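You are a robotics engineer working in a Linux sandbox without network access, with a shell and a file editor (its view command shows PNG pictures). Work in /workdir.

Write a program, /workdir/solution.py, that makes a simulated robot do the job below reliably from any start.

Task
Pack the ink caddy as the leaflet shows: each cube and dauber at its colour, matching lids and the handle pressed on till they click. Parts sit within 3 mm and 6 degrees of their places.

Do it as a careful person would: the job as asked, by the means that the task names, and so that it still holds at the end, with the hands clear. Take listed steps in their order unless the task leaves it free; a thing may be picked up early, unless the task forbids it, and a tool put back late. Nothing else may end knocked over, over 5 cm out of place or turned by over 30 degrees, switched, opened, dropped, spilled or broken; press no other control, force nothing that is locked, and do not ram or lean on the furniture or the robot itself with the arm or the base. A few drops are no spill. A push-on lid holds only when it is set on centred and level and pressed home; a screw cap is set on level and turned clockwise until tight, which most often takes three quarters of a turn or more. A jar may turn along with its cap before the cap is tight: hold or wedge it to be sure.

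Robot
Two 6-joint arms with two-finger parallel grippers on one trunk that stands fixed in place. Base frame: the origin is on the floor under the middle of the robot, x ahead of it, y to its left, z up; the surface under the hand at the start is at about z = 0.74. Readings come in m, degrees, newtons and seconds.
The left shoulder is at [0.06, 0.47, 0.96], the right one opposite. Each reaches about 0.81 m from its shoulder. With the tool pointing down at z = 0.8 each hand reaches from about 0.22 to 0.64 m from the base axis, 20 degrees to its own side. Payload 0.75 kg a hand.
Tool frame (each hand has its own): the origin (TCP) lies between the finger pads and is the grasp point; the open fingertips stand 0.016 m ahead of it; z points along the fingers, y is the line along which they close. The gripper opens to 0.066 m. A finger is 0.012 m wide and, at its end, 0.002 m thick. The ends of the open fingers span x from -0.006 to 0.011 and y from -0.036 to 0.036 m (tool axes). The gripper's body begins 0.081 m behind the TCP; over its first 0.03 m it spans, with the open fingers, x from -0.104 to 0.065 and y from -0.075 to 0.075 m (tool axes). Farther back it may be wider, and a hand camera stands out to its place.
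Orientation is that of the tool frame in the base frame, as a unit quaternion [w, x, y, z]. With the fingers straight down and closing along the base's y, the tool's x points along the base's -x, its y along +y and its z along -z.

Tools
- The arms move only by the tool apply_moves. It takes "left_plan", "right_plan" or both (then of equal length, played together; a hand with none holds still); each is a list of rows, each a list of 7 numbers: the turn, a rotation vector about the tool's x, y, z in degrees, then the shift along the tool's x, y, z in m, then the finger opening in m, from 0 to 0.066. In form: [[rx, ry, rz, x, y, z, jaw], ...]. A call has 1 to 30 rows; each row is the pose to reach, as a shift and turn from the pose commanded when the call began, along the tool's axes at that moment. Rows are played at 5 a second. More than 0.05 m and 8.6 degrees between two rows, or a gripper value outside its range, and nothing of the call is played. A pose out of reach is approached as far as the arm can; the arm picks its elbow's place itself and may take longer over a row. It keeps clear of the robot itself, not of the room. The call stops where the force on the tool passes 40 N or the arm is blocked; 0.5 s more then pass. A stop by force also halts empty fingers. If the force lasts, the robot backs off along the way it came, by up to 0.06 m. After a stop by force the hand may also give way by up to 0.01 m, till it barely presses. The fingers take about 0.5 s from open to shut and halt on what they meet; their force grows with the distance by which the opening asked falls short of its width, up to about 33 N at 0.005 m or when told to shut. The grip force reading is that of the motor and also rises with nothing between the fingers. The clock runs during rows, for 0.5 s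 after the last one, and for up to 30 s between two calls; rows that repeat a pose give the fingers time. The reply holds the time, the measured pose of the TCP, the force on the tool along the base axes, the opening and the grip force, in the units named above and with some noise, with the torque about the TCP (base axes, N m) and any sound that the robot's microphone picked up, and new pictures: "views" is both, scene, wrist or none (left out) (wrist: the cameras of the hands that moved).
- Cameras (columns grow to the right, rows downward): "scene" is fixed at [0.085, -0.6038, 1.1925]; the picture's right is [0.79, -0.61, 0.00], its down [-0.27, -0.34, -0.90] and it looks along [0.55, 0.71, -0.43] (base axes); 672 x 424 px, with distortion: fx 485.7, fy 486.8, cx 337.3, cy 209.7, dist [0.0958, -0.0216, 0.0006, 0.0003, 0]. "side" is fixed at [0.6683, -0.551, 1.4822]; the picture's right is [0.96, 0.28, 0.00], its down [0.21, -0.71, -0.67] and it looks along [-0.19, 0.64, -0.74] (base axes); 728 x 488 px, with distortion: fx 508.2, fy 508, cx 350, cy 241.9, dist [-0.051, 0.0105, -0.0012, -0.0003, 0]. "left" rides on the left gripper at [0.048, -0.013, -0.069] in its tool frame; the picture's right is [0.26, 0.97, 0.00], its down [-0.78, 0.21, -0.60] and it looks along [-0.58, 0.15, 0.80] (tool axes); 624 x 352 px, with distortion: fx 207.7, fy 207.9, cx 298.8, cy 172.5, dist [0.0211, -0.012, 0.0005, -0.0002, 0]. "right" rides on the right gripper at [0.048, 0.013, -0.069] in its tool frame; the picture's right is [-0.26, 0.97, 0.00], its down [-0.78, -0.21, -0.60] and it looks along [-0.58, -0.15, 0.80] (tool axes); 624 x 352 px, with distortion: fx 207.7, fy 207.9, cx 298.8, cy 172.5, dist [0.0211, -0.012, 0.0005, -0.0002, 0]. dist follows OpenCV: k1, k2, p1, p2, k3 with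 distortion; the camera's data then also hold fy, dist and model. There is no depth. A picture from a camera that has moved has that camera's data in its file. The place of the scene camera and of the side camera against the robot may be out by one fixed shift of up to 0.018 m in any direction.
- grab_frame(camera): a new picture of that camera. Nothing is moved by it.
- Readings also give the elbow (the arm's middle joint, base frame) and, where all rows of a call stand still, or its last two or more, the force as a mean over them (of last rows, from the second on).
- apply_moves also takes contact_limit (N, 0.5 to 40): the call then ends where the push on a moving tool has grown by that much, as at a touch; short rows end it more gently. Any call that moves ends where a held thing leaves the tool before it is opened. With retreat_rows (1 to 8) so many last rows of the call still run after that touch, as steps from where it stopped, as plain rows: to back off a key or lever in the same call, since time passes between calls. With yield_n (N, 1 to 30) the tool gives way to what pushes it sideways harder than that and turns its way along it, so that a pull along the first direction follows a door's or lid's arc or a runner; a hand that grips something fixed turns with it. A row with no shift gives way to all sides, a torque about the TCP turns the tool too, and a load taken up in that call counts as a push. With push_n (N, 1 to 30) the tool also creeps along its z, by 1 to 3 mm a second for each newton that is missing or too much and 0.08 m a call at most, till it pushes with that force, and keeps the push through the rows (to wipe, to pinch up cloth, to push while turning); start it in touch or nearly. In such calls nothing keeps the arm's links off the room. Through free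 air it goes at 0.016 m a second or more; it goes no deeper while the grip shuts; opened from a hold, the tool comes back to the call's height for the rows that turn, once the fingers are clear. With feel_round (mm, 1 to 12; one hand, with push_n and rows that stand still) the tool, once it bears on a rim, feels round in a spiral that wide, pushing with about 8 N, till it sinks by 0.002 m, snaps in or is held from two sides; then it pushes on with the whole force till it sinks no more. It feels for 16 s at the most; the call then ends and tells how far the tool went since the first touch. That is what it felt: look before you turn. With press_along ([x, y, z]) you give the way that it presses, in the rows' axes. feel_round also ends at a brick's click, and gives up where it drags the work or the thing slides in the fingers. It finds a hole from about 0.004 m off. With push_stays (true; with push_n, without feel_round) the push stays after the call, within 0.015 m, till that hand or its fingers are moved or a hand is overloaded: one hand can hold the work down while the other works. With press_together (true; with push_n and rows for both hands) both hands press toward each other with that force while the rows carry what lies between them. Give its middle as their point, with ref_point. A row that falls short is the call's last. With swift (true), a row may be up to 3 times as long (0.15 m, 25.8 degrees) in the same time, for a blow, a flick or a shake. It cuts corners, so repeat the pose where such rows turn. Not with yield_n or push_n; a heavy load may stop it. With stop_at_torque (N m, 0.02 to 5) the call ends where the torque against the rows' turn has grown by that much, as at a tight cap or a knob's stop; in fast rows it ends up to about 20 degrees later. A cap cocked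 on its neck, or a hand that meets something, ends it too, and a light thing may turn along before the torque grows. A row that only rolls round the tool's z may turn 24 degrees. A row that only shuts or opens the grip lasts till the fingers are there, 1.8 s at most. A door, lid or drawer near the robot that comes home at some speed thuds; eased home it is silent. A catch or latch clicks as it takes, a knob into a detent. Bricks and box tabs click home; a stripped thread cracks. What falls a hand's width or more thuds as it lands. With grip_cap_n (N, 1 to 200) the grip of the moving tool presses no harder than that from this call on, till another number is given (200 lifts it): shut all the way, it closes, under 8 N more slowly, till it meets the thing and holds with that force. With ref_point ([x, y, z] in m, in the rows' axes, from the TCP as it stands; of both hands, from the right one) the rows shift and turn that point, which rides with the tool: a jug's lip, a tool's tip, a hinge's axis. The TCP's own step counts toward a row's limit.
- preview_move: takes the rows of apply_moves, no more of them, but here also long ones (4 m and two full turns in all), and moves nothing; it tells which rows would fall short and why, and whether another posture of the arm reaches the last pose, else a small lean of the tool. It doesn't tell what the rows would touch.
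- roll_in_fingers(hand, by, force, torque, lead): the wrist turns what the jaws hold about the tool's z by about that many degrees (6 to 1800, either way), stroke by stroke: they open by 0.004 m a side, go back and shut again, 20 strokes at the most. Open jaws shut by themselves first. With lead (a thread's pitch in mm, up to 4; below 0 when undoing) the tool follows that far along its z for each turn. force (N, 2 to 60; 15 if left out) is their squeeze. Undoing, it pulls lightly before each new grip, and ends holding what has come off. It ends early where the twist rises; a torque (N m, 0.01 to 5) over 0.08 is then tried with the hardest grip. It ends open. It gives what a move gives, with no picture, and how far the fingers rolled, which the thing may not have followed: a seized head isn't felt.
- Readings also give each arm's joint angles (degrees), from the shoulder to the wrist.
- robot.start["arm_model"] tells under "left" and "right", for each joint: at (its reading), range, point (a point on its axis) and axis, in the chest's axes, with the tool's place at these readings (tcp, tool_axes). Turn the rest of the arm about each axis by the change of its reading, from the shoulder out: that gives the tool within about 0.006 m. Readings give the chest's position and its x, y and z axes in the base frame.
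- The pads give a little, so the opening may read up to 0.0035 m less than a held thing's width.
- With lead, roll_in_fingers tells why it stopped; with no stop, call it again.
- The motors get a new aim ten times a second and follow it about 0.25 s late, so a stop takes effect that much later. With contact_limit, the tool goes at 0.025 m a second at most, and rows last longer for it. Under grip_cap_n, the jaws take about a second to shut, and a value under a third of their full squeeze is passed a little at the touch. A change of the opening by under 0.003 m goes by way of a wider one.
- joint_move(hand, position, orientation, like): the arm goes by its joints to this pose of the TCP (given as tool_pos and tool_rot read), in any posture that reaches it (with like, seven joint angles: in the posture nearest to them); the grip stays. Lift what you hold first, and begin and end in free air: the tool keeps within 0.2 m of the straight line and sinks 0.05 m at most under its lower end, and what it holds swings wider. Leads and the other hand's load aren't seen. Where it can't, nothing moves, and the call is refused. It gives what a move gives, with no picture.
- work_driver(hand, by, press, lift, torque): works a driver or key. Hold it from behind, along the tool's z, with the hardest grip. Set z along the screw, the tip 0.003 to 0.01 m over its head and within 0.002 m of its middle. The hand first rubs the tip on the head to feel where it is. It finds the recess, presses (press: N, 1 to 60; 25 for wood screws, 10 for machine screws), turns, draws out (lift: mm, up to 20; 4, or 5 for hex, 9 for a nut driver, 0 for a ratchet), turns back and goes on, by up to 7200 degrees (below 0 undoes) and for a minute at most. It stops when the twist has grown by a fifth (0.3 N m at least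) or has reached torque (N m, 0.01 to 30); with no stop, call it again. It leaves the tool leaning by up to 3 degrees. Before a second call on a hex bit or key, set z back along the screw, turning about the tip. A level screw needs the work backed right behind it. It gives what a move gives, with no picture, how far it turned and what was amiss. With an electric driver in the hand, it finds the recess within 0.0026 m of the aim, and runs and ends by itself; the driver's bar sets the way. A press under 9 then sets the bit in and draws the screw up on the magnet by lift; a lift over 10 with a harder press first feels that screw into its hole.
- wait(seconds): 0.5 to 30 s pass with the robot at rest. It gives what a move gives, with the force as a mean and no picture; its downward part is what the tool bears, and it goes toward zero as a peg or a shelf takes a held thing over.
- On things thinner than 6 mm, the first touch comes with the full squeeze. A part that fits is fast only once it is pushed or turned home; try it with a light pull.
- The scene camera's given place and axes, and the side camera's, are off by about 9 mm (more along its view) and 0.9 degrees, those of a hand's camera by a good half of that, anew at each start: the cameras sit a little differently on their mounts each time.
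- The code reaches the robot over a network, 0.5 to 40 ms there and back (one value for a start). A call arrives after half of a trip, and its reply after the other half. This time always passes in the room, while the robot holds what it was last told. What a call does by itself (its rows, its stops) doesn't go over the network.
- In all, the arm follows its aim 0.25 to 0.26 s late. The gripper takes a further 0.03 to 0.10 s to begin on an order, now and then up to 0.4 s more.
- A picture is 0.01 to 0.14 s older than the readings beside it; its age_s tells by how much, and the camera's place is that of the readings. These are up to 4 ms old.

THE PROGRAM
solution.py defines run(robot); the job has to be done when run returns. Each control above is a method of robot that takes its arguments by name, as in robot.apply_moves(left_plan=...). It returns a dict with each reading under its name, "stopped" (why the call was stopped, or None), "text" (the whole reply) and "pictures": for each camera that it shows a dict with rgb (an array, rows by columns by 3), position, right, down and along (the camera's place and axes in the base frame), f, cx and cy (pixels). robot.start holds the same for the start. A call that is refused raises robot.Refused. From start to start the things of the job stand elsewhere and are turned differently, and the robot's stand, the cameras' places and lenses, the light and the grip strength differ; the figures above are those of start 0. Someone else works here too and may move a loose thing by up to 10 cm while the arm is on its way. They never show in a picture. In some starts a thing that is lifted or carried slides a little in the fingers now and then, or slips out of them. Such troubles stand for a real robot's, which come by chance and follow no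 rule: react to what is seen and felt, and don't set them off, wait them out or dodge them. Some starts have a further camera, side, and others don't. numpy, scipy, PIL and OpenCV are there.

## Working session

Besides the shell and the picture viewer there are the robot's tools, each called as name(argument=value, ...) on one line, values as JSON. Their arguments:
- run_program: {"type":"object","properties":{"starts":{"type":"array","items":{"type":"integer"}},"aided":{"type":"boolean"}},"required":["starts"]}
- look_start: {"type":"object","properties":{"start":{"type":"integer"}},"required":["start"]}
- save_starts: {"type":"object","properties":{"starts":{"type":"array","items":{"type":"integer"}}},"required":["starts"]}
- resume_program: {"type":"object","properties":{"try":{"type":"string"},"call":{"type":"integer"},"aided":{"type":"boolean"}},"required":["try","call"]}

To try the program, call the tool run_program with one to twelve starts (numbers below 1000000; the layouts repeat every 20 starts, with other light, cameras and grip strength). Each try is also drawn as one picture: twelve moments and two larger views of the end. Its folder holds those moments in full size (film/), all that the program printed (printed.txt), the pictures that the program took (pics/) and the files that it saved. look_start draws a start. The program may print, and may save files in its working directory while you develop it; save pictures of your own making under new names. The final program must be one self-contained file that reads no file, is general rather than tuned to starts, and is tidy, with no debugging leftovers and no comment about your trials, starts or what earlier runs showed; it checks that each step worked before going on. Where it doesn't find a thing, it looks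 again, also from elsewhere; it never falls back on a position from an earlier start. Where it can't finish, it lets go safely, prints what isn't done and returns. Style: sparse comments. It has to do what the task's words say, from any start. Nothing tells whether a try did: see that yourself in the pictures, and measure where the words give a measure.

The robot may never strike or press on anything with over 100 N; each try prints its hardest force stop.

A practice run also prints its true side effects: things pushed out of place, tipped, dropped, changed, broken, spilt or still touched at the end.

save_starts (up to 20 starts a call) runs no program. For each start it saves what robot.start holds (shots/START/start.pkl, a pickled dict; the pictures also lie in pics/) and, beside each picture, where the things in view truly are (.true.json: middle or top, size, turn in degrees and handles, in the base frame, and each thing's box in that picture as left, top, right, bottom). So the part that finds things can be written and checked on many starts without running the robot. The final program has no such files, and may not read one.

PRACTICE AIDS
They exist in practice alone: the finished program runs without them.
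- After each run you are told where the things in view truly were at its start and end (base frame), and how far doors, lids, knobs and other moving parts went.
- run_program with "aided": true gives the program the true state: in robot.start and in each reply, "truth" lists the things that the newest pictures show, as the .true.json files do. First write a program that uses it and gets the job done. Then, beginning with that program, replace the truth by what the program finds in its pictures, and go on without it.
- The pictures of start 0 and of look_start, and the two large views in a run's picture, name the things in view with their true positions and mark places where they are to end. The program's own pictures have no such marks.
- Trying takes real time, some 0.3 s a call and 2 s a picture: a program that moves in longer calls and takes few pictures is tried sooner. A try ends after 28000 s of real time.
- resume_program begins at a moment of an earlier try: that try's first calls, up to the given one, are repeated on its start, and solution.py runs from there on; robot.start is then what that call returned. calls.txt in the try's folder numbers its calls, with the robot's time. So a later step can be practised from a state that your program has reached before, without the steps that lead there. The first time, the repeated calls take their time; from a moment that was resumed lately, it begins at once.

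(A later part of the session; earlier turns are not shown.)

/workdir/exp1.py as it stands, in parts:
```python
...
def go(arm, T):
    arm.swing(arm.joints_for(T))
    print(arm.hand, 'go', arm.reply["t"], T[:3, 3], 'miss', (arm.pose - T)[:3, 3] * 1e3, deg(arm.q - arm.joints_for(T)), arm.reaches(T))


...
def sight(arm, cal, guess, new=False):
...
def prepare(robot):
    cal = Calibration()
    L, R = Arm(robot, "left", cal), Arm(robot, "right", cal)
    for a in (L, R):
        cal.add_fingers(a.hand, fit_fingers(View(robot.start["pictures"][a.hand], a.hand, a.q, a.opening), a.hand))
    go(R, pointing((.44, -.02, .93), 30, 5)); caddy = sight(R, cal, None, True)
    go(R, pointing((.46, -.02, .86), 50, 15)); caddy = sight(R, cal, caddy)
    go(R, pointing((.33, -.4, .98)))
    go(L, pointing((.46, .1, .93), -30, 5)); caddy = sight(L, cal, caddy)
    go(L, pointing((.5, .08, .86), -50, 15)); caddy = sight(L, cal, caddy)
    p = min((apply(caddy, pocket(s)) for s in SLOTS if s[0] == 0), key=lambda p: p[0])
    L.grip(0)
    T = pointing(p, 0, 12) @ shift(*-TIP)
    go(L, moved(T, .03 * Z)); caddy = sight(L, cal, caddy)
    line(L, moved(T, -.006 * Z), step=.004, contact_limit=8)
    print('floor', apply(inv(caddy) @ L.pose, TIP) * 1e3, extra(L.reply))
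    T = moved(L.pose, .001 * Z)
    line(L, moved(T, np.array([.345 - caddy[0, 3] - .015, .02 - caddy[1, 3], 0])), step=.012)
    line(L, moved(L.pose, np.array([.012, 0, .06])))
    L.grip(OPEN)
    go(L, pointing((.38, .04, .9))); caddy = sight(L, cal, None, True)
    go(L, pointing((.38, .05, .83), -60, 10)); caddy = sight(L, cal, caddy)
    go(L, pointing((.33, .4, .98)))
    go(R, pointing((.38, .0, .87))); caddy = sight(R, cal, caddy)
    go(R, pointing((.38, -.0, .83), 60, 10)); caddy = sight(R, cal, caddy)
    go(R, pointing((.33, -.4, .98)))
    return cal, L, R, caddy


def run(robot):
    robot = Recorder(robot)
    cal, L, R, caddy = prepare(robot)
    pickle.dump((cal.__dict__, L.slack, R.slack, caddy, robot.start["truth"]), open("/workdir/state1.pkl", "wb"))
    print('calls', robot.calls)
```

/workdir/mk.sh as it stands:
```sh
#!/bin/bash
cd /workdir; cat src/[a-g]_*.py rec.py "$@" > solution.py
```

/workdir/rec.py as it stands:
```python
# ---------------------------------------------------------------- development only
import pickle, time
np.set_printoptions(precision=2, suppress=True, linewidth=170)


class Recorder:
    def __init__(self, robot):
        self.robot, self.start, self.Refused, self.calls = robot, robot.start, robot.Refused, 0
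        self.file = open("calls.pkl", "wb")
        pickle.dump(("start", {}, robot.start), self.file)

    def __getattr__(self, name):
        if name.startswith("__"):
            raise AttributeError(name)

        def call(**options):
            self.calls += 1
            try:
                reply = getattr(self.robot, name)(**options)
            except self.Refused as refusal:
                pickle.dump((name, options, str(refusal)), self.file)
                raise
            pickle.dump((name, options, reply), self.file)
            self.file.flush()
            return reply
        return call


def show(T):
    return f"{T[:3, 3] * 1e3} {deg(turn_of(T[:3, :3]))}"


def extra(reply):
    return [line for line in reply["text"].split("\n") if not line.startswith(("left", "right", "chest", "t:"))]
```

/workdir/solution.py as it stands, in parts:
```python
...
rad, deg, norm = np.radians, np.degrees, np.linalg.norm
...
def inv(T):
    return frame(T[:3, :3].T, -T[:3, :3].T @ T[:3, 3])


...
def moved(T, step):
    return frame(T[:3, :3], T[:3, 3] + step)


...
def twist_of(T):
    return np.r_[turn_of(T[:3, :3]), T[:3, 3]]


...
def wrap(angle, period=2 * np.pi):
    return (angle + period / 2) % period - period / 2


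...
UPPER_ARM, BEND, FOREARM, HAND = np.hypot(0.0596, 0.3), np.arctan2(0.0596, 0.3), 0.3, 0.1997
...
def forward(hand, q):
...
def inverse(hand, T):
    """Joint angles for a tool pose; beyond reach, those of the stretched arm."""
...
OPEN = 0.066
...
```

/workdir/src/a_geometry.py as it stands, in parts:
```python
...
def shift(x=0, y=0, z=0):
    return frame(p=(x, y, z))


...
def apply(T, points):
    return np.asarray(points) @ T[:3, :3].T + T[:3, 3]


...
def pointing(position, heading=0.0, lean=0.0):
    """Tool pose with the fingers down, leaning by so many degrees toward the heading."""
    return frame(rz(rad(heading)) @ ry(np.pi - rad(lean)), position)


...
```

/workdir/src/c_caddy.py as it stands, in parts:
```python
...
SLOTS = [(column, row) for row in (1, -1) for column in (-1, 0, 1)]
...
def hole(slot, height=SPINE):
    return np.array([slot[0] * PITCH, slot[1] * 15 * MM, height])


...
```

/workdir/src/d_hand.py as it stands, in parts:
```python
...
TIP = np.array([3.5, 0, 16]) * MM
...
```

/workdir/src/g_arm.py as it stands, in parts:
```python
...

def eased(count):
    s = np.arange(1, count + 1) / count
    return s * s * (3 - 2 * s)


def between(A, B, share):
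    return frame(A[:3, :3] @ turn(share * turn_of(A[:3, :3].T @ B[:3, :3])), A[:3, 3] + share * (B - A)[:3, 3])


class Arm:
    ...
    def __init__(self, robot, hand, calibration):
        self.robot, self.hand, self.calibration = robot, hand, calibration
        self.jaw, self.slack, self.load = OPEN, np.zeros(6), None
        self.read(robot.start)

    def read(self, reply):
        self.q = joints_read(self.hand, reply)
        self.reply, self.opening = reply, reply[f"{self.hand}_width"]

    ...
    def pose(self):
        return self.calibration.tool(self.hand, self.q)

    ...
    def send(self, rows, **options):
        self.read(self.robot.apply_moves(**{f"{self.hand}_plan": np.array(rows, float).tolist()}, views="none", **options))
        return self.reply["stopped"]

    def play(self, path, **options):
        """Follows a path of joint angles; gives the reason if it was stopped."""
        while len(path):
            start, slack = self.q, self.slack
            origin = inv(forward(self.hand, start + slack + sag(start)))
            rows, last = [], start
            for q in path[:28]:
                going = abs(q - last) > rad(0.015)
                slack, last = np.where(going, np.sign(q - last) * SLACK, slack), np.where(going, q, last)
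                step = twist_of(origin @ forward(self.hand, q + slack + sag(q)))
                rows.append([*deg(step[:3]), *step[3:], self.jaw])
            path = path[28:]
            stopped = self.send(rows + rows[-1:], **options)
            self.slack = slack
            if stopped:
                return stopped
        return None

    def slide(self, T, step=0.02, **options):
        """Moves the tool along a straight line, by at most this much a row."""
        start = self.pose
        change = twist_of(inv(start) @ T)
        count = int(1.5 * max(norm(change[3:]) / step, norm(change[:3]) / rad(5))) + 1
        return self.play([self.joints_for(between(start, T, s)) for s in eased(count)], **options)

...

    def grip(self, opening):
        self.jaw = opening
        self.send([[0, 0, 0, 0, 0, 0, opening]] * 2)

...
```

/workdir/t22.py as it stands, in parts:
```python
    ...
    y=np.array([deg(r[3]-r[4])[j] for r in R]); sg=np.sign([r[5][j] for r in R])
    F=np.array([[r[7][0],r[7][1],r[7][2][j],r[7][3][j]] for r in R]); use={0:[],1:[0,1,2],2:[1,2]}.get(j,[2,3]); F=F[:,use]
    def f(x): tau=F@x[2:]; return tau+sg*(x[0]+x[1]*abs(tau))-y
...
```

run_program(starts=[0], aided=true)

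```text
start 0: the program ran to its end; ended at 79 s after 51 calls; force stops 0; side effects: none; picture: runs/009_start0/film.png
truly, at the start (base frame, m): weighted ink caddy middle [0.518, 0.055, 0.756], turned -90.0 degrees; red ink cube middle [0.41, 0.31, 0.755], turned 129.0 degrees; red dauber middle [0.763, 0.341, 0.764], turned -71.0 degrees; orange ink cube middle [0.523, 0.382, 0.759], turned -88.0 degrees; orange dauber middle [0.59, 0.271, 0.773], turned -88.0 degrees; yellow ink cube middle [0.454, 0.207, 0.759], turned -1.0 degrees; yellow dauber middle [0.588, 0.351, 0.773], turned -88.0 degrees; green ink cube middle [0.493, 0.267, 0.759], turned -20.0 degrees; green dauber middle [0.643, 0.206, 0.753], turned 134.0 degrees; blue ink cube middle [0.524, 0.33, 0.759], turned -88.0 degrees; blue dauber middle [0.604, 0.504, 0.764], turned 123.0 degrees; purple ink cube middle [0.408, 0.457, 0.756], turned 43.0 degrees; purple dauber middle [0.639, 0.35, 0.748], turned -84.0 degrees; red lid middle [0.515, -0.271, 0.754], turned 75.0 degrees; orange lid middle [0.428, -0.295, 0.752], turned -80.0 degrees; yellow lid middle [0.578, -0.083, 0.752], turned -153.0 degrees
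truly, at the end (base frame, m): weighted ink caddy middle [0.518, 0.055, 0.756], turned -90.0 degrees; red ink cube middle [0.41, 0.31, 0.755], turned 129.0 degrees; red dauber middle [0.763, 0.341, 0.764], turned -71.0 degrees; orange ink cube middle [0.523, 0.382, 0.759], turned -88.0 degrees; orange dauber middle [0.59, 0.271, 0.773], turned -88.0 degrees; yellow ink cube middle [0.454, 0.207, 0.759], turned -1.0 degrees; yellow dauber middle [0.588, 0.351, 0.773], turned -88.0 degrees; green ink cube middle [0.493, 0.267, 0.759], turned -20.0 degrees; green dauber middle [0.643, 0.206, 0.753], turned 134.0 degrees; blue ink cube middle [0.524, 0.33, 0.759], turned -88.0 degrees; blue dauber middle [0.604, 0.504, 0.764], turned 123.0 degrees; purple ink cube middle [0.408, 0.457, 0.756], turned 43.0 degrees; purple dauber middle [0.639, 0.35, 0.748], turned -84.0 degrees; red lid middle [0.515, -0.271, 0.754], turned 75.0 degrees; orange lid middle [0.428, -0.295, 0.752], turned -80.0 degrees; yellow lid middle [0.578, -0.083, 0.752], turned -153.0 degrees
.13 -0.07 |   0.19  0.14
stair  1.3   0.01  0.09 |   0.00 -0.69 |  -0.04 -0.51 |   0.07  0.19 |   0.10 -0.07 |  -0.01  0.25
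stair  1.3   0.09  0.05 |   0.01 -0.50 |  -0.06 -0.55 |   0.05  0.24 |   0.02  0.01 |   0.55 -0.20
stair  1.4   0.01  0.09 |   0.19 -0.49 |  -0.22 -0.43 |   0.30  0.05 |   0.28 -0.18 |  -0.01 -0.09
stair  1.3   0.02  0.12 |   0.08 -0.37 |  -0.04 -0.50 |  -0.04  0.19 |  -0.00 -0.07 |  -0.03  0.03
stair  1.3  -0.03  0.21 |   0.43 -0.60 |  -0.24 -0.36 |   0.32 -0.03 |   0.13 -0.10 |   0.01  0.13
stair  1.4   0.02  0.23 |   0.01 -0.41 |  -0.02 -0.43 |  -0.02  0.08 |  -0.03  0.03 |   0.01  0.22
stair  1.3   0.06  0.22 |   0.29 -0.51 |  -0.09 -0.44 |   0.19 -0.00 |   0.02  0.11 |   0.04  0.28
stair  1.3   0.01  0.26 |   0.01 -0.32 |  -0.00 -0.54 |   0.03  0.07 |  -0.01  0.22 |  -0.04  0.42
stair  1.4   0.01  0.30 |   0.23 -0.35 |  -0.02 -0.62 |   0.20 -0.04 |  -0.01  0.32 |   0.01  0.51
stair  1.3  -0.00  0.25 |   0.03 -0.58 |  -0.09 -0.43 |   0.06 -0.20 |   0.13  0.09 |  -0.02  0.43
stair  1.3   0.03  0.17 |   0.04 -0.82 |  -0.08 -0.26 |  -0.38  0.08 |   0.16 -0.17 |   0.21  0.12
stair  1.3   0.00  0.12 |   0.01 -1.03 |  -0.03 -0.13 |   0.03 -0.04 |   0.01 -0.28 |   0.10 -0.08
stair  1.4  -0.01  0.08 |  -0.01 -1.23 |   0.02 -0.05 |   0.01 -0.15 |  -0.07 -0.31 |  -0.39  0.21
stair  1.3   0.00  0.02 |  -0.01 -1.42 |  -0.00  0.05 |  -0.02 -0.23 |  -0.04 -0.37 |  -0.14  0.24
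stair  1.3  -0.01 -0.02 |  -0.01 -1.61 |   0.03  0.13 |  -0.21 -0.12 |  -0.39 -0.08 |   0.03  0.11
stair  1.4  -0.02 -0.05 |  -0.01 -1.80 |   0.05  0.18 |  -0.00 -0.22 |   0.01 -0.19 |   0.00  0.01
stair  1.3   0.01 -0.11 |  -0.01 -1.99 |   0.05  0.23 |  -0.20 -0.12 |  -0.10 -0.19 |  -0.00 -0.09
stair  1.3  -0.07 -0.08 |  -0.01 -2.18 |   0.04  0.29 |   0.04 -0.25 |  -0.02 -0.27 |   0.01 -0.19
stair  1.4  -0.05 -0.09 |  -0.04 -2.34 |   0.06  0.34 |  -0.04 -0.31 |   0.03 -0.40 |  -0.42  0.13
stair  1.3  -0.01 -0.13 |  -0.03 -2.51 |   0.10  0.33 |  -0.41 -0.01 |  -0.09 -0.41 |  -0.01  0.04
stair  1.3  -0.07 -0.12 |  -0.03 -2.67 |   0.07  0.37 |   0.02 -0.12 |  -0.02 -0.49 |  -0.09  0.03
stair  1.4  -0.10 -0.07 |  -0.04 -2.83 |   0.01  0.46 |   0.00 -0.22 |  -0.00 -0.59 |  -0.10  0.03
stair  1.3  -0.01 -0.11 |  -0.34 -2.69 |   0.31  0.25 |  -0.00 -0.32 |  -0.40 -0.29 |   0.00 -0.07
stair  1.4  -0.11 -0.04 |  -0.06 -2.83 |   0.07  0.28 |  -0.00 -0.42 |  -0.00 -0.39 |   0.00 -0.17
stair  1.3   0.01 -0.11 |  -0.23 -2.81 |   0.10  0.28 |  -0.60  0.08 |  -0.20 -0.29 |   0.03 -0.30
```

```bash
cat /workdir/runs/009_start0/printed.txt
```

```text
wait   1.5   0.00  0.00 |   0.02 -0.35 |  -0.06 -0.57 |   0.00  0.10 |  -0.05 -0.34 |  -0.00 -0.17
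wait   1.5  -0.02  0.02 |   0.06 -0.41 |  -0.05 -0.52 |   0.01  0.09 |  -0.07 -0.28 |  -0.01 -0.16
step   0.7   1.98  0.04 |   2.69 -0.11 |  -1.49 -1.03 |   1.57  0.52 |   1.40  0.32 |   1.90 -0.06
wait   1.1   0.06 -0.02 |   0.19 -0.30 |  -0.19 -0.84 |   0.00  0.51 |   0.01  0.31 |   0.09 -0.15
wait   1.0   0.01 -0.03 |  -0.00 -0.30 |  -0.02 -0.82 |   0.00  0.51 |  -0.01  0.32 |   0.00 -0.15
wait   1.0   0.00 -0.03 |   0.09 -0.39 |  -0.21 -0.61 |   0.22  0.29 |   0.41 -0.09 |   0.03 -0.18
wait   1.5   0.00 -0.03 |   0.03 -0.41 |  -0.09 -0.52 |   0.00  0.29 |   0.02 -0.10 |  -0.00 -0.18
wait   2.5   0.01 -0.04 |   0.06 -0.47 |  -0.11 -0.41 |   0.03  0.26 |   0.07 -0.17 |  -0.00 -0.18
wait   4.6   0.01 -0.05 |   0.06 -0.53 |  -0.13 -0.28 |   0.00  0.26 |  -0.00 -0.17 |   0.00 -0.18
step   0.7  -1.90 -0.14 |  -0.76 -2.78 |   1.23  0.49 |  -1.30 -0.44 |  -1.60 -0.57 |  -2.20  0.02
wait   1.0  -0.04 -0.10 |  -0.09 -2.69 |   0.08  0.40 |  -0.02 -0.42 |  -0.09 -0.49 |  -0.01  0.04
wait   1.0  -0.00 -0.10 |  -0.02 -2.67 |   0.01  0.39 |  -0.00 -0.42 |   0.01 -0.50 |  -0.00  0.04
wait   1.0  -0.02 -0.08 |  -0.07 -2.61 |   0.10  0.30 |  -0.01 -0.42 |  -0.02 -0.48 |  -0.00  0.04
wait   1.6  -0.01 -0.07 |  -0.04 -2.56 |   0.05  0.24 |  -0.00 -0.41 |  -0.04 -0.44 |  -0.00  0.04
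wait   2.5  -0.01 -0.05 |  -0.08 -2.49 |   0.07  0.17 |  -0.00 -0.41 |  -0.06 -0.38 |  -0.00  0.05
wait   4.5  -0.01 -0.04 |  -0.12 -2.36 |   0.09  0.08 |  -0.01 -0.40 |  -0.01 -0.37 |  -0.00  0.05
stair  1.4   0.00  0.01 |  -0.03 -2.13 |   0.03 -0.05 |   0.00 -0.30 |  -0.17 -0.10 |   0.00  0.15
stair  1.3   0.02  0.05 |   0.01 -1.94 |  -0.04 -0.11 |  -0.19 -0.01 |   0.08 -0.08 |   0.11  0.14
stair  1.3   0.01  0.08 |  -0.03 -1.71 |   0.01 -0.22 |  -0.02  0.11 |  -0.00  0.02 |   0.01  0.24
stair  1.4  -0.00  0.14 |  -0.02 -1.49 |  -0.01 -0.31 |   0.40 -0.19 |   0.10  0.02 |  -0.00  0.34
stair  1.3   0.02  0.17 |  -0.01 -1.28 |  -0.01 -0.40 |   0.01 -0.09 |   0.00  0.12 |   0.00  0.43
stair  1.3   0.09  0.13 |  -0.01 -1.07 |  -0.13 -0.37 |   0.02 -0.02 |   0.51 -0.30 |   0.30  0.23
stair  1.4   0.13  0.05 |   0.01 -0.89 |  -0.02 -0.45 |  -0.08  0.16 |  -0.13 -0.07 |   0.19  0.14
stair  1.3   0.01  0.09 |   0.00 -0.69 |  -0.04 -0.51 |   0.07  0.19 |   0.10 -0.07 |  -0.01  0.25
stair  1.3   0.09  0.05 |   0.01 -0.50 |  -0.06 -0.55 |   0.05  0.24 |   0.02  0.01 |   0.55 -0.20
stair  1.4   0.01  0.09 |   0.19 -0.49 |  -0.22 -0.43 |   0.30  0.05 |   0.28 -0.18 |  -0.01 -0.09
stair  1.3   0.02  0.12 |   0.08 -0.37 |  -0.04 -0.50 |  -0.04  0.19 |  -0.00 -0.07 |  -0.03  0.03
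stair  1.3  -0.03  0.21 |   0.43 -0.60 |  -0.24 -0.36 |   0.32 -0.03 |   0.13 -0.10 |   0.01  0.13
stair  1.4   0.02  0.23 |   0.01 -0.41 |  -0.02 -0.43 |  -0.02  0.08 |  -0.03  0.03 |   0.01  0.22
stair  1.3   0.06  0.22 |   0.29 -0.51 |  -0.09 -0.44 |   0.19 -0.00 |   0.02  0.11 |   0.04  0.28
stair  1.3   0.01  0.26 |   0.01 -0.32 |  -0.00 -0.54 |   0.03  0.07 |  -0.01  0.22 |  -0.04  0.42
stair  1.4   0.01  0.30 |   0.23 -0.35 |  -0.02 -0.62 |   0.20 -0.04 |  -0.01  0.32 |   0.01  0.51
stair  1.3  -0.00  0.25 |   0.03 -0.58 |  -0.09 -0.43 |   0.06 -0.20 |   0.13  0.09 |  -0.02  0.43
stair  1.3   0.03  0.17 |   0.04 -0.82 |  -0.08 -0.26 |  -0.38  0.08 |   0.16 -0.17 |   0.21  0.12
stair  1.3   0.00  0.12 |   0.01 -1.03 |  -0.03 -0.13 |   0.03 -0.04 |   0.01 -0.28 |   0.10 -0.08
stair  1.4  -0.01  0.08 |  -0.01 -1.23 |   0.02 -0.05 |   0.01 -0.15 |  -0.07 -0.31 |  -0.39  0.21
stair  1.3   0.00  0.02 |  -0.01 -1.42 |  -0.00  0.05 |  -0.02 -0.23 |  -0.04 -0.37 |  -0.14  0.24
stair  1.3  -0.01 -0.02 |  -0.01 -1.61 |   0.03  0.13 |  -0.21 -0.12 |  -0.39 -0.08 |   0.03  0.11
stair  1.4  -0.02 -0.05 |  -0.01 -1.80 |   0.05  0.18 |  -0.00 -0.22 |   0.01 -0.19 |   0.00  0.01
stair  1.3   0.01 -0.11 |  -0.01 -1.99 |   0.05  0.23 |  -0.20 -0.12 |  -0.10 -0.19 |  -0.00 -0.09
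stair  1.3  -0.07 -0.08 |  -0.01 -2.18 |   0.04  0.29 |   0.04 -0.25 |  -0.02 -0.27 |   0.01 -0.19
stair  1.4  -0.05 -0.09 |  -0.04 -2.34 |   0.06  0.34 |  -0.04 -0.31 |   0.03 -0.40 |  -0.42  0.13
stair  1.3  -0.01 -0.13 |  -0.03 -2.51 |   0.10  0.33 |  -0.41 -0.01 |  -0.09 -0.41 |  -0.01  0.04
stair  1.3  -0.07 -0.12 |  -0.03 -2.67 |   0.07  0.37 |   0.02 -0.12 |  -0.02 -0.49 |  -0.09  0.03
stair  1.4  -0.10 -0.07 |  -0.04 -2.83 |   0.01  0.46 |   0.00 -0.22 |  -0.00 -0.59 |  -0.10  0.03
stair  1.3  -0.01 -0.11 |  -0.34 -2.69 |   0.31  0.25 |  -0.00 -0.32 |  -0.40 -0.29 |   0.00 -0.07
stair  1.4  -0.11 -0.04 |  -0.06 -2.83 |   0.07  0.28 |  -0.00 -0.42 |  -0.00 -0.39 |   0.00 -0.17
stair  1.3   0.01 -0.11 |  -0.23 -2.81 |   0.10  0.28 |  -0.60  0.08 |  -0.20 -0.29 |   0.03 -0.30
```

```bash
cd /workdir
sed -i 's/use={0:\[\],1:\[0,1,2\],2:\[1,2\]}.get(j,\[2,3\])/use={0:[],1:[0,1],2:[1]}.get(j,[])/' t22.py && python3 t22.py 2>/dev/null | cut -c1-70
python3 - <<'E'
s=open('src/g_arm.py').read()
a=s.index('SLACK =');b=s.index('def eased')
s=s[:a]+'''def lead(q, sense):
    """How far past these angles the joints are told to go, against weight and friction, when moving in this sense."""
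    lower = np.sin(q[1] + q[2])
    weight = -np.array([0, 0.95 * np.sin(q[1] + BEND) + 0.9 * lower, 0.3 * lower, 0, 0, 0])
    return rad(weight + sense * np.array([0.14, 0.35 - 0.55 * weight[1], 0.42, 0.18, 0.2, 0.15]))


'''+s[b:]
s=s.replace('''        self.jaw, self.slack, self.load = OPEN, np.zeros(6), None
        self.read(robot.start)''','''        self.jaw, self.load = OPEN, None
        self.read(robot.start)
        self.ahead = np.zeros(6)''')
a=s.index('        while len(path):');b=s.index('    def slide')
s=s[:a]+'''        while len(path):
            last, ahead, aims = self.q, self.ahead, [forward(self.hand, self.q + self.ahead)]
            for q in path[:28]:
                going = abs(q - last) > rad(0.05)
                ahead, last = np.where(going, lead(q, np.sign(q - last)), ahead), np.where(going, q, last)
                aims.append(forward(self.hand, q + ahead))
            steps = [twist_of(inv(aims[0]) @ aim) for aim in aims[1:] + aims[-1:]]
            stopped = self.send([[*deg(step[:3]), *step[3:], self.jaw] for step in steps], **options)
            self.ahead, path = ahead, path[28:]
            if stopped:
                line = [between(a, b, s) for a, b in zip(aims, aims[1:]) for s in np.linspace(0, 1, 8)]
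                here = forward(self.hand, self.q)
                aim = min(line, key=lambda T: norm((T - here)[:3, 3])) if "row's line" in stopped else here
                self.ahead = wrap(inverse(self.hand, aim) - self.q)
                return stopped
        return None

'''+s[b:]
open('src/g_arm.py','w').write(s)
s=open('exp1.py').read()
s=s.replace("T = moved(L.pose, .001 * Z)","T = moved(L.pose, .000 * Z)")
s=s.replace("L.slack, R.slack","L.ahead, R.ahead")
open('exp1.py','w').write(s)
E
./mk.sh exp1.py
```

```text
0 148 [0.14 0.1 ] rms 0.09 mad 0.06 {(0, 'left'): 0.02, (0, 'right'): 
1 269 [ 0.38  0.56 -1.17 -0.78] rms 0.14 mad 0.09 {(0, 'left'): -0.03,
2 299 [ 0.34  0.21 -0.41] rms 0.26 mad 0.15 {(0, 'left'): 0.08, (0, 'r
3 201 [0.13 0.1 ] rms 0.23 mad 0.17 {(0, 'left'): 0.04, (0, 'right'): 
4 277 [0.22 0.1 ] rms 0.24 mad 0.14 {(0, 'left'): 0.02, (0, 'right'): 
5 236 [0.15 0.1 ] rms 0.27 mad 0.18 {(0, 'left'): 0.08, (0, 'right'): 
```

run_program(starts=[0], aided=true)

```text
start 0: the program ran to its end; ended at 64 s after 26 calls; force stops 0; side effects: none; picture: runs/010_start0/film.png
truly, at the start (base frame, m): weighted ink caddy middle [0.518, 0.055, 0.756], turned -90.0 degrees; red ink cube middle [0.41, 0.31, 0.755], turned 129.0 degrees; red dauber middle [0.763, 0.341, 0.764], turned -71.0 degrees; orange ink cube middle [0.523, 0.382, 0.759], turned -88.0 degrees; orange dauber middle [0.59, 0.271, 0.773], turned -88.0 degrees; yellow ink cube middle [0.454, 0.207, 0.759], turned -1.0 degrees; yellow dauber middle [0.588, 0.351, 0.773], turned -88.0 degrees; green ink cube middle [0.493, 0.267, 0.759], turned -20.0 degrees; green dauber middle [0.643, 0.206, 0.753], turned 134.0 degrees; blue ink cube middle [0.524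, 0.33, 0.759], turned -88.0 degrees; blue dauber middle [0.604, 0.504, 0.764], turned 123.0 degrees; purple ink cube middle [0.408, 0.457, 0.756], turned 43.0 degrees; purple dauber middle [0.639, 0.35, 0.748], turned -84.0 degrees; red lid middle [0.515, -0.271, 0.754], turned 75.0 degrees; orange lid middle [0.428, -0.295, 0.752], turned -80.0 degrees; yellow lid middle [0.578, -0.083, 0.752], turned -153.0 degrees
truly, at the end (base frame, m): weighted ink caddy middle [0.518, 0.055, 0.756], turned -90.0 degrees; red ink cube middle [0.41, 0.31, 0.755], turned 129.0 degrees; orange ink cube middle [0.523, 0.382, 0.759], turned -88.0 degrees; orange dauber middle [0.59, 0.271, 0.773], turned -88.0 degrees; yellow ink cube middle [0.454, 0.207, 0.759], turned -1.0 degrees; yellow dauber middle [0.588, 0.351, 0.773], turned -88.0 degrees; green ink cube middle [0.493, 0.267, 0.759], turned -20.0 degrees; green dauber middle [0.643, 0.206, 0.753], turned 134.0 degrees; blue ink cube middle [0.524, 0.33, 0.759], turned -88.0 degrees; blue dauber middle [0.604, 0.504, 0.764], turned 123.0 degrees; purple ink cube middle [0.408, 0.457, 0.756], turned 43.0 degrees; purple dauber middle [0.639, 0.35, 0.748], turned -84.0 degrees; red lid middle [0.515, -0.271, 0.754], turned 75.0 degrees; orange lid middle [0.428, -0.295, 0.752], turned -80.0 degrees; yellow lid middle [0.578, -0.083, 0.752], turned -153.0 degrees; green lid middle [0.447, -0.109, 0.754], turned -78.0 degrees
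go 5.3 [ 0.46 -0.02  0.86] miss [-1.67 -0.13 -1.68] [0.06 0.13 0.02 0.17 0.27 0.25] True
caddy [531.45  49.47 739.9 ] [ 0.24  0.17 87.24] 0.8879891530108825 225.54924486476418
right go 11.1 [ 0.33 -0.4   0.98] miss [ 2.   -1.67 -0.14] [-0.4   0.09 -0.06 -0.05 -0.35 -0.84] True
left go 14.1 [0.46 0.1  0.93] miss [ 1.4  -0.36  9.91] [ 0.01 -0.73 -0.56 -0.23  0.37 -0.01] True
caddy [525.77  63.25 736.54] [ 1.15 -4.06 87.42] 0.7161140225389272 221.99534698706742
left go 17.1 [0.5  0.08 0.86] miss [ 0.19 -0.94 -0.47] [-0.01  0.38 -0.65  0.2   0.51 -0.03] True
caddy [525.31  55.25 740.19] [ 0.18 -0.46 90.67] 0.7827426990180459 212.9060141329085
left go 22.0 [0.48 0.05 0.8 ] miss [ 1.22 -0.64  3.07] [-0.07 -0.23 -0.14  0.08 -0.   -0.09] True
caddy [525.52  55.72 740.42] [-0.26 -0.34 90.8 ] 0.9199037020209063 130.6263256869687
left line 25.7 [0.48 0.05 0.76] miss [ 0.68 -1.41  7.78] [ 0.03 -0.68 -0.22  0.12  0.56  0.04] [0.3, 1.1, 2.3] True stopped in row 14 (left hand): the force on the tool changed by as much as was asked; the commanded pose now lies on the row's line, as far along as the tool got
floor [-2.19 49.66 15.78] ["stopped in row 14 (left hand): the force on the tool changed by as much as was asked; the commanded pose now lies on the row's line, as far along as the tool got"]
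left line 31.5 [0.28 0.02 0.77] miss [ 3.29 -5.33 13.51] [ 0.04 -1.12 -0.77 -0.4   0.74  0.38] [3.6, -8.4, -3.2] True None
left line 33.2 [0.3  0.01 0.85] miss [ 0.01  1.58 -0.81] [-0.23 -0.34  0.76  0.38 -0.71 -0.33] [-1.5, 1.5, -3.4] True None
left go 36.5 [0.38 0.04 0.9 ] miss [-0.16  0.24 -2.81] [ 0.04  0.17  0.24 -0.12 -0.27  0.12] True
caddy [525.63  55.96 739.48] [-0.51 -0.51 90.55] 0.6497905474033216 192.98779257878653
left go 40.7 [0.38 0.05 0.83] miss [ 0.67 -0.15  0.98] [-0.04 -0.06 -0.08 -0.03  0.02 -0.12] True
caddy [525.16  56.19 740.52] [ 0.04 -0.16 90.88] 0.7854001180528161 146.0844219578238
left go 47.1 [0.33 0.4  0.98] miss [-0.8  -0.59  1.18] [ 0.41 -0.49  0.24 -0.37 -0.22  0.57] True
right go 52.9 [0.38 0.   0.87] miss [-0.65  1.05 -3.63] [ 0.02  0.8  -0.84  0.26  0.46 -0.28] True
caddy [524.37  58.03 739.99] [ 0.35  0.09 90.77] 0.8030140906278248 147.75459267551977
right go 57.6 [ 0.38 -0.    0.83] miss [-0.93 -0.21 -0.96] [-0.06 -0.04  0.28  0.42 -0.19  0.  ] True
caddy [523.51  56.59 740.32] [ 0.26 -0.18 90.42] 0.8940567423845364 177.91729173452273
right go 64.3 [ 0.33 -0.4   0.98] miss [ 0.25 -0.39  0.36] [-0.03 -0.07 -0.   -0.09 -0.05 -0.16] True
calls 26
```

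```bash
cd /workdir && python3 - <<'E'
s=open('src/g_arm.py').read()
s=s.replace("0.95 * np.sin(q[1] + BEND) + 0.9 * lower, 0.3 * lower","1.17 * np.sin(q[1] + BEND) + 0.78 * lower, 0.41 * lower").replace("0.35 - 0.55 * weight[1]","0.38 - 0.56 * weight[1]")
s=s.replace("self.ahead = np.zeros(6)","self.ahead = lead(self.q, 0)")
a=s.index('                line = [between');b=s.index('                return stopped')
s=s[:a]+'''                self.ahead = lead(self.q, 0) if "row's line" in stopped else np.zeros(6)
'''+s[b:]
s=s.replace('''    def grip(self''','''    def downward(self):
        return (-self.pose[2, :3]).tolist()

    def press(self, force, rows=8, **options):
        """Pushes straight down with this force."""
        self.send([[0, 0, 0, 0, 0, 0, self.jaw]] * rows, push_n=force, press_along=self.downward(), **options)
        self.ahead = lead(self.q, Y_DOWN)

    def grip(self''').replace('Y_DOWN','np.array([0, 1, 1, 0, 0, 0])')
open('src/g_arm.py','w').write(s)
s=open('exp1.py').read()
a=s.index('    p = min((apply(caddy');b=s.index('    L.grip(OPEN)')
s=s[:a]+'''    p = min((apply(caddy, hole(s)) for s in SLOTS if s[0] == 0), key=lambda p: p[0])
    L.grip(0)
    T = pointing(p, -30, 20) @ shift(*-TIP)
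    go(L, moved(T, .03 * Z)); caddy = sight(L, cal, caddy)
    line(L, moved(T, .003 * Z))
    L.press(8)
    print('floor', apply(inv(caddy) @ L.pose, TIP) * 1e3, extra(L.reply), L.reply['t'])
    line(L, moved(L.pose, np.array([.345 - caddy[0, 3], .02 - caddy[1, 3], 0])), step=.012, push_n=8, press_along=L.downward())
    print(extra(L.reply), L.reply['t'])
    line(L, moved(L.pose, np.array([0, 0, .06])))
'''+s[b:]
open('exp1.py','w').write(s)
E
./mk.sh exp1.py
```

```text
(no output)
```

run_program(starts=[0], aided=true)

```text
start 0: the program ran to its end; ended at 64 s after 27 calls; force stops 0; side effects: none; picture: runs/011_start0/film.png
truly, at the start (base frame, m): weighted ink caddy middle [0.518, 0.055, 0.756], turned -90.0 degrees; red ink cube middle [0.41, 0.31, 0.755], turned 129.0 degrees; red dauber middle [0.763, 0.341, 0.764], turned -71.0 degrees; orange ink cube middle [0.523, 0.382, 0.759], turned -88.0 degrees; orange dauber middle [0.59, 0.271, 0.773], turned -88.0 degrees; yellow ink cube middle [0.454, 0.207, 0.759], turned -1.0 degrees; yellow dauber middle [0.588, 0.351, 0.773], turned -88.0 degrees; green ink cube middle [0.493, 0.267, 0.759], turned -20.0 degrees; green dauber middle [0.643, 0.206, 0.753], turned 134.0 degrees; blue ink cube middle [0.524, 0.33, 0.759], turned -88.0 degrees; blue dauber middle [0.604, 0.504, 0.764], turned 123.0 degrees; purple ink cube middle [0.408, 0.457, 0.756], turned 43.0 degrees; purple dauber middle [0.639, 0.35, 0.748], turned -84.0 degrees; red lid middle [0.515, -0.271, 0.754], turned 75.0 degrees; orange lid middle [0.428, -0.295, 0.752], turned -80.0 degrees; yellow lid middle [0.578, -0.083, 0.752], turned -153.0 degrees
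truly, at the end (base frame, m): weighted ink caddy middle [0.352, 0.024, 0.756], turned -90.0 degrees; red ink cube middle [0.41, 0.31, 0.755], turned 129.0 degrees; orange ink cube middle [0.523, 0.382, 0.759], turned -88.0 degrees; orange dauber middle [0.59, 0.271, 0.773], turned -88.0 degrees; yellow ink cube middle [0.454, 0.207, 0.759], turned -1.0 degrees; yellow dauber middle [0.588, 0.351, 0.773], turned -88.0 degrees; green ink cube middle [0.493, 0.267, 0.759], turned -20.0 degrees; green dauber middle [0.643, 0.206, 0.753], turned 134.0 degrees; blue ink cube middle [0.524, 0.33, 0.759], turned -88.0 degrees; blue dauber middle [0.604, 0.504, 0.764], turned 123.0 degrees; purple ink cube middle [0.408, 0.457, 0.756], turned 43.0 degrees; purple dauber middle [0.639, 0.35, 0.748], turned -84.0 degrees; red lid middle [0.515, -0.271, 0.754], turned 75.0 degrees; orange lid middle [0.428, -0.295, 0.752], turned -80.0 degrees; yellow lid middle [0.578, -0.083, 0.752], turned -153.0 degrees; green lid middle [0.447, -0.109, 0.754], turned -78.0 degrees
right go 2.5 [ 0.44 -0.02  0.93] miss [ 0.61  0.01 -4.6 ] [ 0.01  0.44  0.02 -0.17 -0.21  0.32] True
caddy [517.97  41.44 736.42] [ 0.97  2.49 86.94] 0.8563336402758138 242.34242019805532
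right go 5.3 [ 0.46 -0.02  0.86] miss [-1.19 -0.77  0.29] [-0.04 -0.18  0.24  0.24  0.17 -0.34] True
caddy [531.04  49.48 739.55] [ 0.29  0.2  87.19] 0.8977946647115017 227.14205017200993
right go 11.3 [ 0.33 -0.4   0.98] miss [ 0.51 -0.49  0.04] [ 0.07  0.02 -0.02 -0.28 -0.07  0.17] True
left go 14.2 [0.46 0.1  0.93] miss [-0.03  0.32 -3.57] [-0.01  0.3   0.14 -0.03 -0.15  0.05] True
caddy [524.88  62.37 736.45] [ 1.28 -4.07 87.28] 0.7060188186133478 210.39360794677765
left go 17.3 [0.5  0.08 0.86] miss [-1.12  0.38 -1.31] [ 0.03 -0.02  0.27  0.04 -0.05  0.14] True
caddy [525.51  55.14 740.28] [ 0.11 -0.43 90.73] 0.7881137006426352 212.7906991735115
left go 20.6 [0.51 0.06 0.82] miss [0.82 0.29 1.69] [-0.02 -0.13 -0.06 -0.22  0.08 -0.18] True
caddy [525.55  55.01 740.31] [-0.07 -0.12 90.97] 0.878076000648957 155.41945211486538
left line 22.4 [0.51 0.06 0.79] miss [ 0.91 -0.2   1.38] [-0.05 -0.29  0.42 -0.05 -0.69  0.13] [2.5, -2.0, 1.9] True None
floor [-1.32 12.46 24.98] [] 24.5
left line 30.1 [0.33 0.02 0.78] miss [35.85  1.43  0.37] [-3.31  1.25 -1.32 -3.18 -3.76  1.82] [21.4, -6.5, 8.5] True None
[] 30.1
left line 31.8 [0.37 0.02 0.84] miss [-31.64  -3.58 -33.66] [2.78 2.98 0.79 1.9  0.41 0.  ] [-0.6, 1.9, -4.2] True None
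left go 35.9 [0.38 0.04 0.9 ] miss [-0.83  1.15 -2.89] [ 0.12 -0.22  0.96 -0.32 -0.73  0.16] True
caddy [359.68  22.28 739.09] [ 0.    0.26 91.26] 0.8601191168901164 178.0446571962541
left go 40.6 [0.38 0.05 0.83] miss [ 0.34 -0.63  3.58] [ 0.03 -0.24 -0.32 -0.07  0.5   0.43] True
caddy [359.53  21.82 739.47] [-0.36 -0.15 91.18] 0.8713651078880942 189.08622841171643
left go 46.5 [0.33 0.4  0.98] miss [1.79 1.43 0.11] [-0.08  0.2  -0.22 -0.43 -0.06 -0.34] True
right go 52.2 [0.38 0.   0.87] miss [-0.99  1.67  1.44] [ 0.06  0.1  -0.47  0.35  0.27 -0.12] True
caddy [358.56  24.41 740.31] [ 0.18  0.02 91.33] 0.9488061499211906 197.35167918360764
right go 56.6 [ 0.38 -0.    0.83] miss [ 0.27 -0.85 -0.35] [-0.01 -0.12  0.31 -0.19 -0.24  0.22] True
caddy [357.68  24.12 739.89] [ 0.15 -0.11 91.42] 0.9354404040584264 203.92600808473696
right go 63.6 [ 0.33 -0.4   0.98] miss [ 0.94 -0.61 -0.23] [-0.01  0.13 -0.08 -0.23 -0.08 -0.22] True
calls 27
```

```bash
cat /workdir/runs/011_start0/printed.txt | head -14
```

```text
right go 2.5 [ 0.44 -0.02  0.93] miss [ 0.61  0.01 -4.6 ] [ 0.01  0.44  0.02 -0.17 -0.21  0.32] True
caddy [517.97  41.44 736.42] [ 0.97  2.49 86.94] 0.8563336402758138 242.34242019805532
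right go 5.3 [ 0.46 -0.02  0.86] miss [-1.19 -0.77  0.29] [-0.04 -0.18  0.24  0.24  0.17 -0.34] True
caddy [531.04  49.48 739.55] [ 0.29  0.2  87.19] 0.8977946647115017 227.14205017200993
right go 11.3 [ 0.33 -0.4   0.98] miss [ 0.51 -0.49  0.04] [ 0.07  0.02 -0.02 -0.28 -0.07  0.17] True
left go 14.2 [0.46 0.1  0.93] miss [-0.03  0.32 -3.57] [-0.01  0.3   0.14 -0.03 -0.15  0.05] True
caddy [524.88  62.37 736.45] [ 1.28 -4.07 87.28] 0.7060188186133478 210.39360794677765
left go 17.3 [0.5  0.08 0.86] miss [-1.12  0.38 -1.31] [ 0.03 -0.02  0.27  0.04 -0.05  0.14] True
caddy [525.51  55.14 740.28] [ 0.11 -0.43 90.73] 0.7881137006426352 212.7906991735115
left go 20.6 [0.51 0.06 0.82] miss [0.82 0.29 1.69] [-0.02 -0.13 -0.06 -0.22  0.08 -0.18] True
caddy [525.55  55.01 740.31] [-0.07 -0.12 90.97] 0.878076000648957 155.41945211486538
left line 22.4 [0.51 0.06 0.79] miss [ 0.91 -0.2   1.38] [-0.05 -0.29  0.42 -0.05 -0.69  0.13] [2.5, -2.0, 1.9] True None
floor [-1.32 12.46 24.98] [] 24.5
left line 30.1 [0.33 0.02 0.78] miss [35.85  1.43  0.37] [-3.31  1.25 -1.32 -3.18 -3.76  1.82] [21.4, -6.5, 8.5] True None
```

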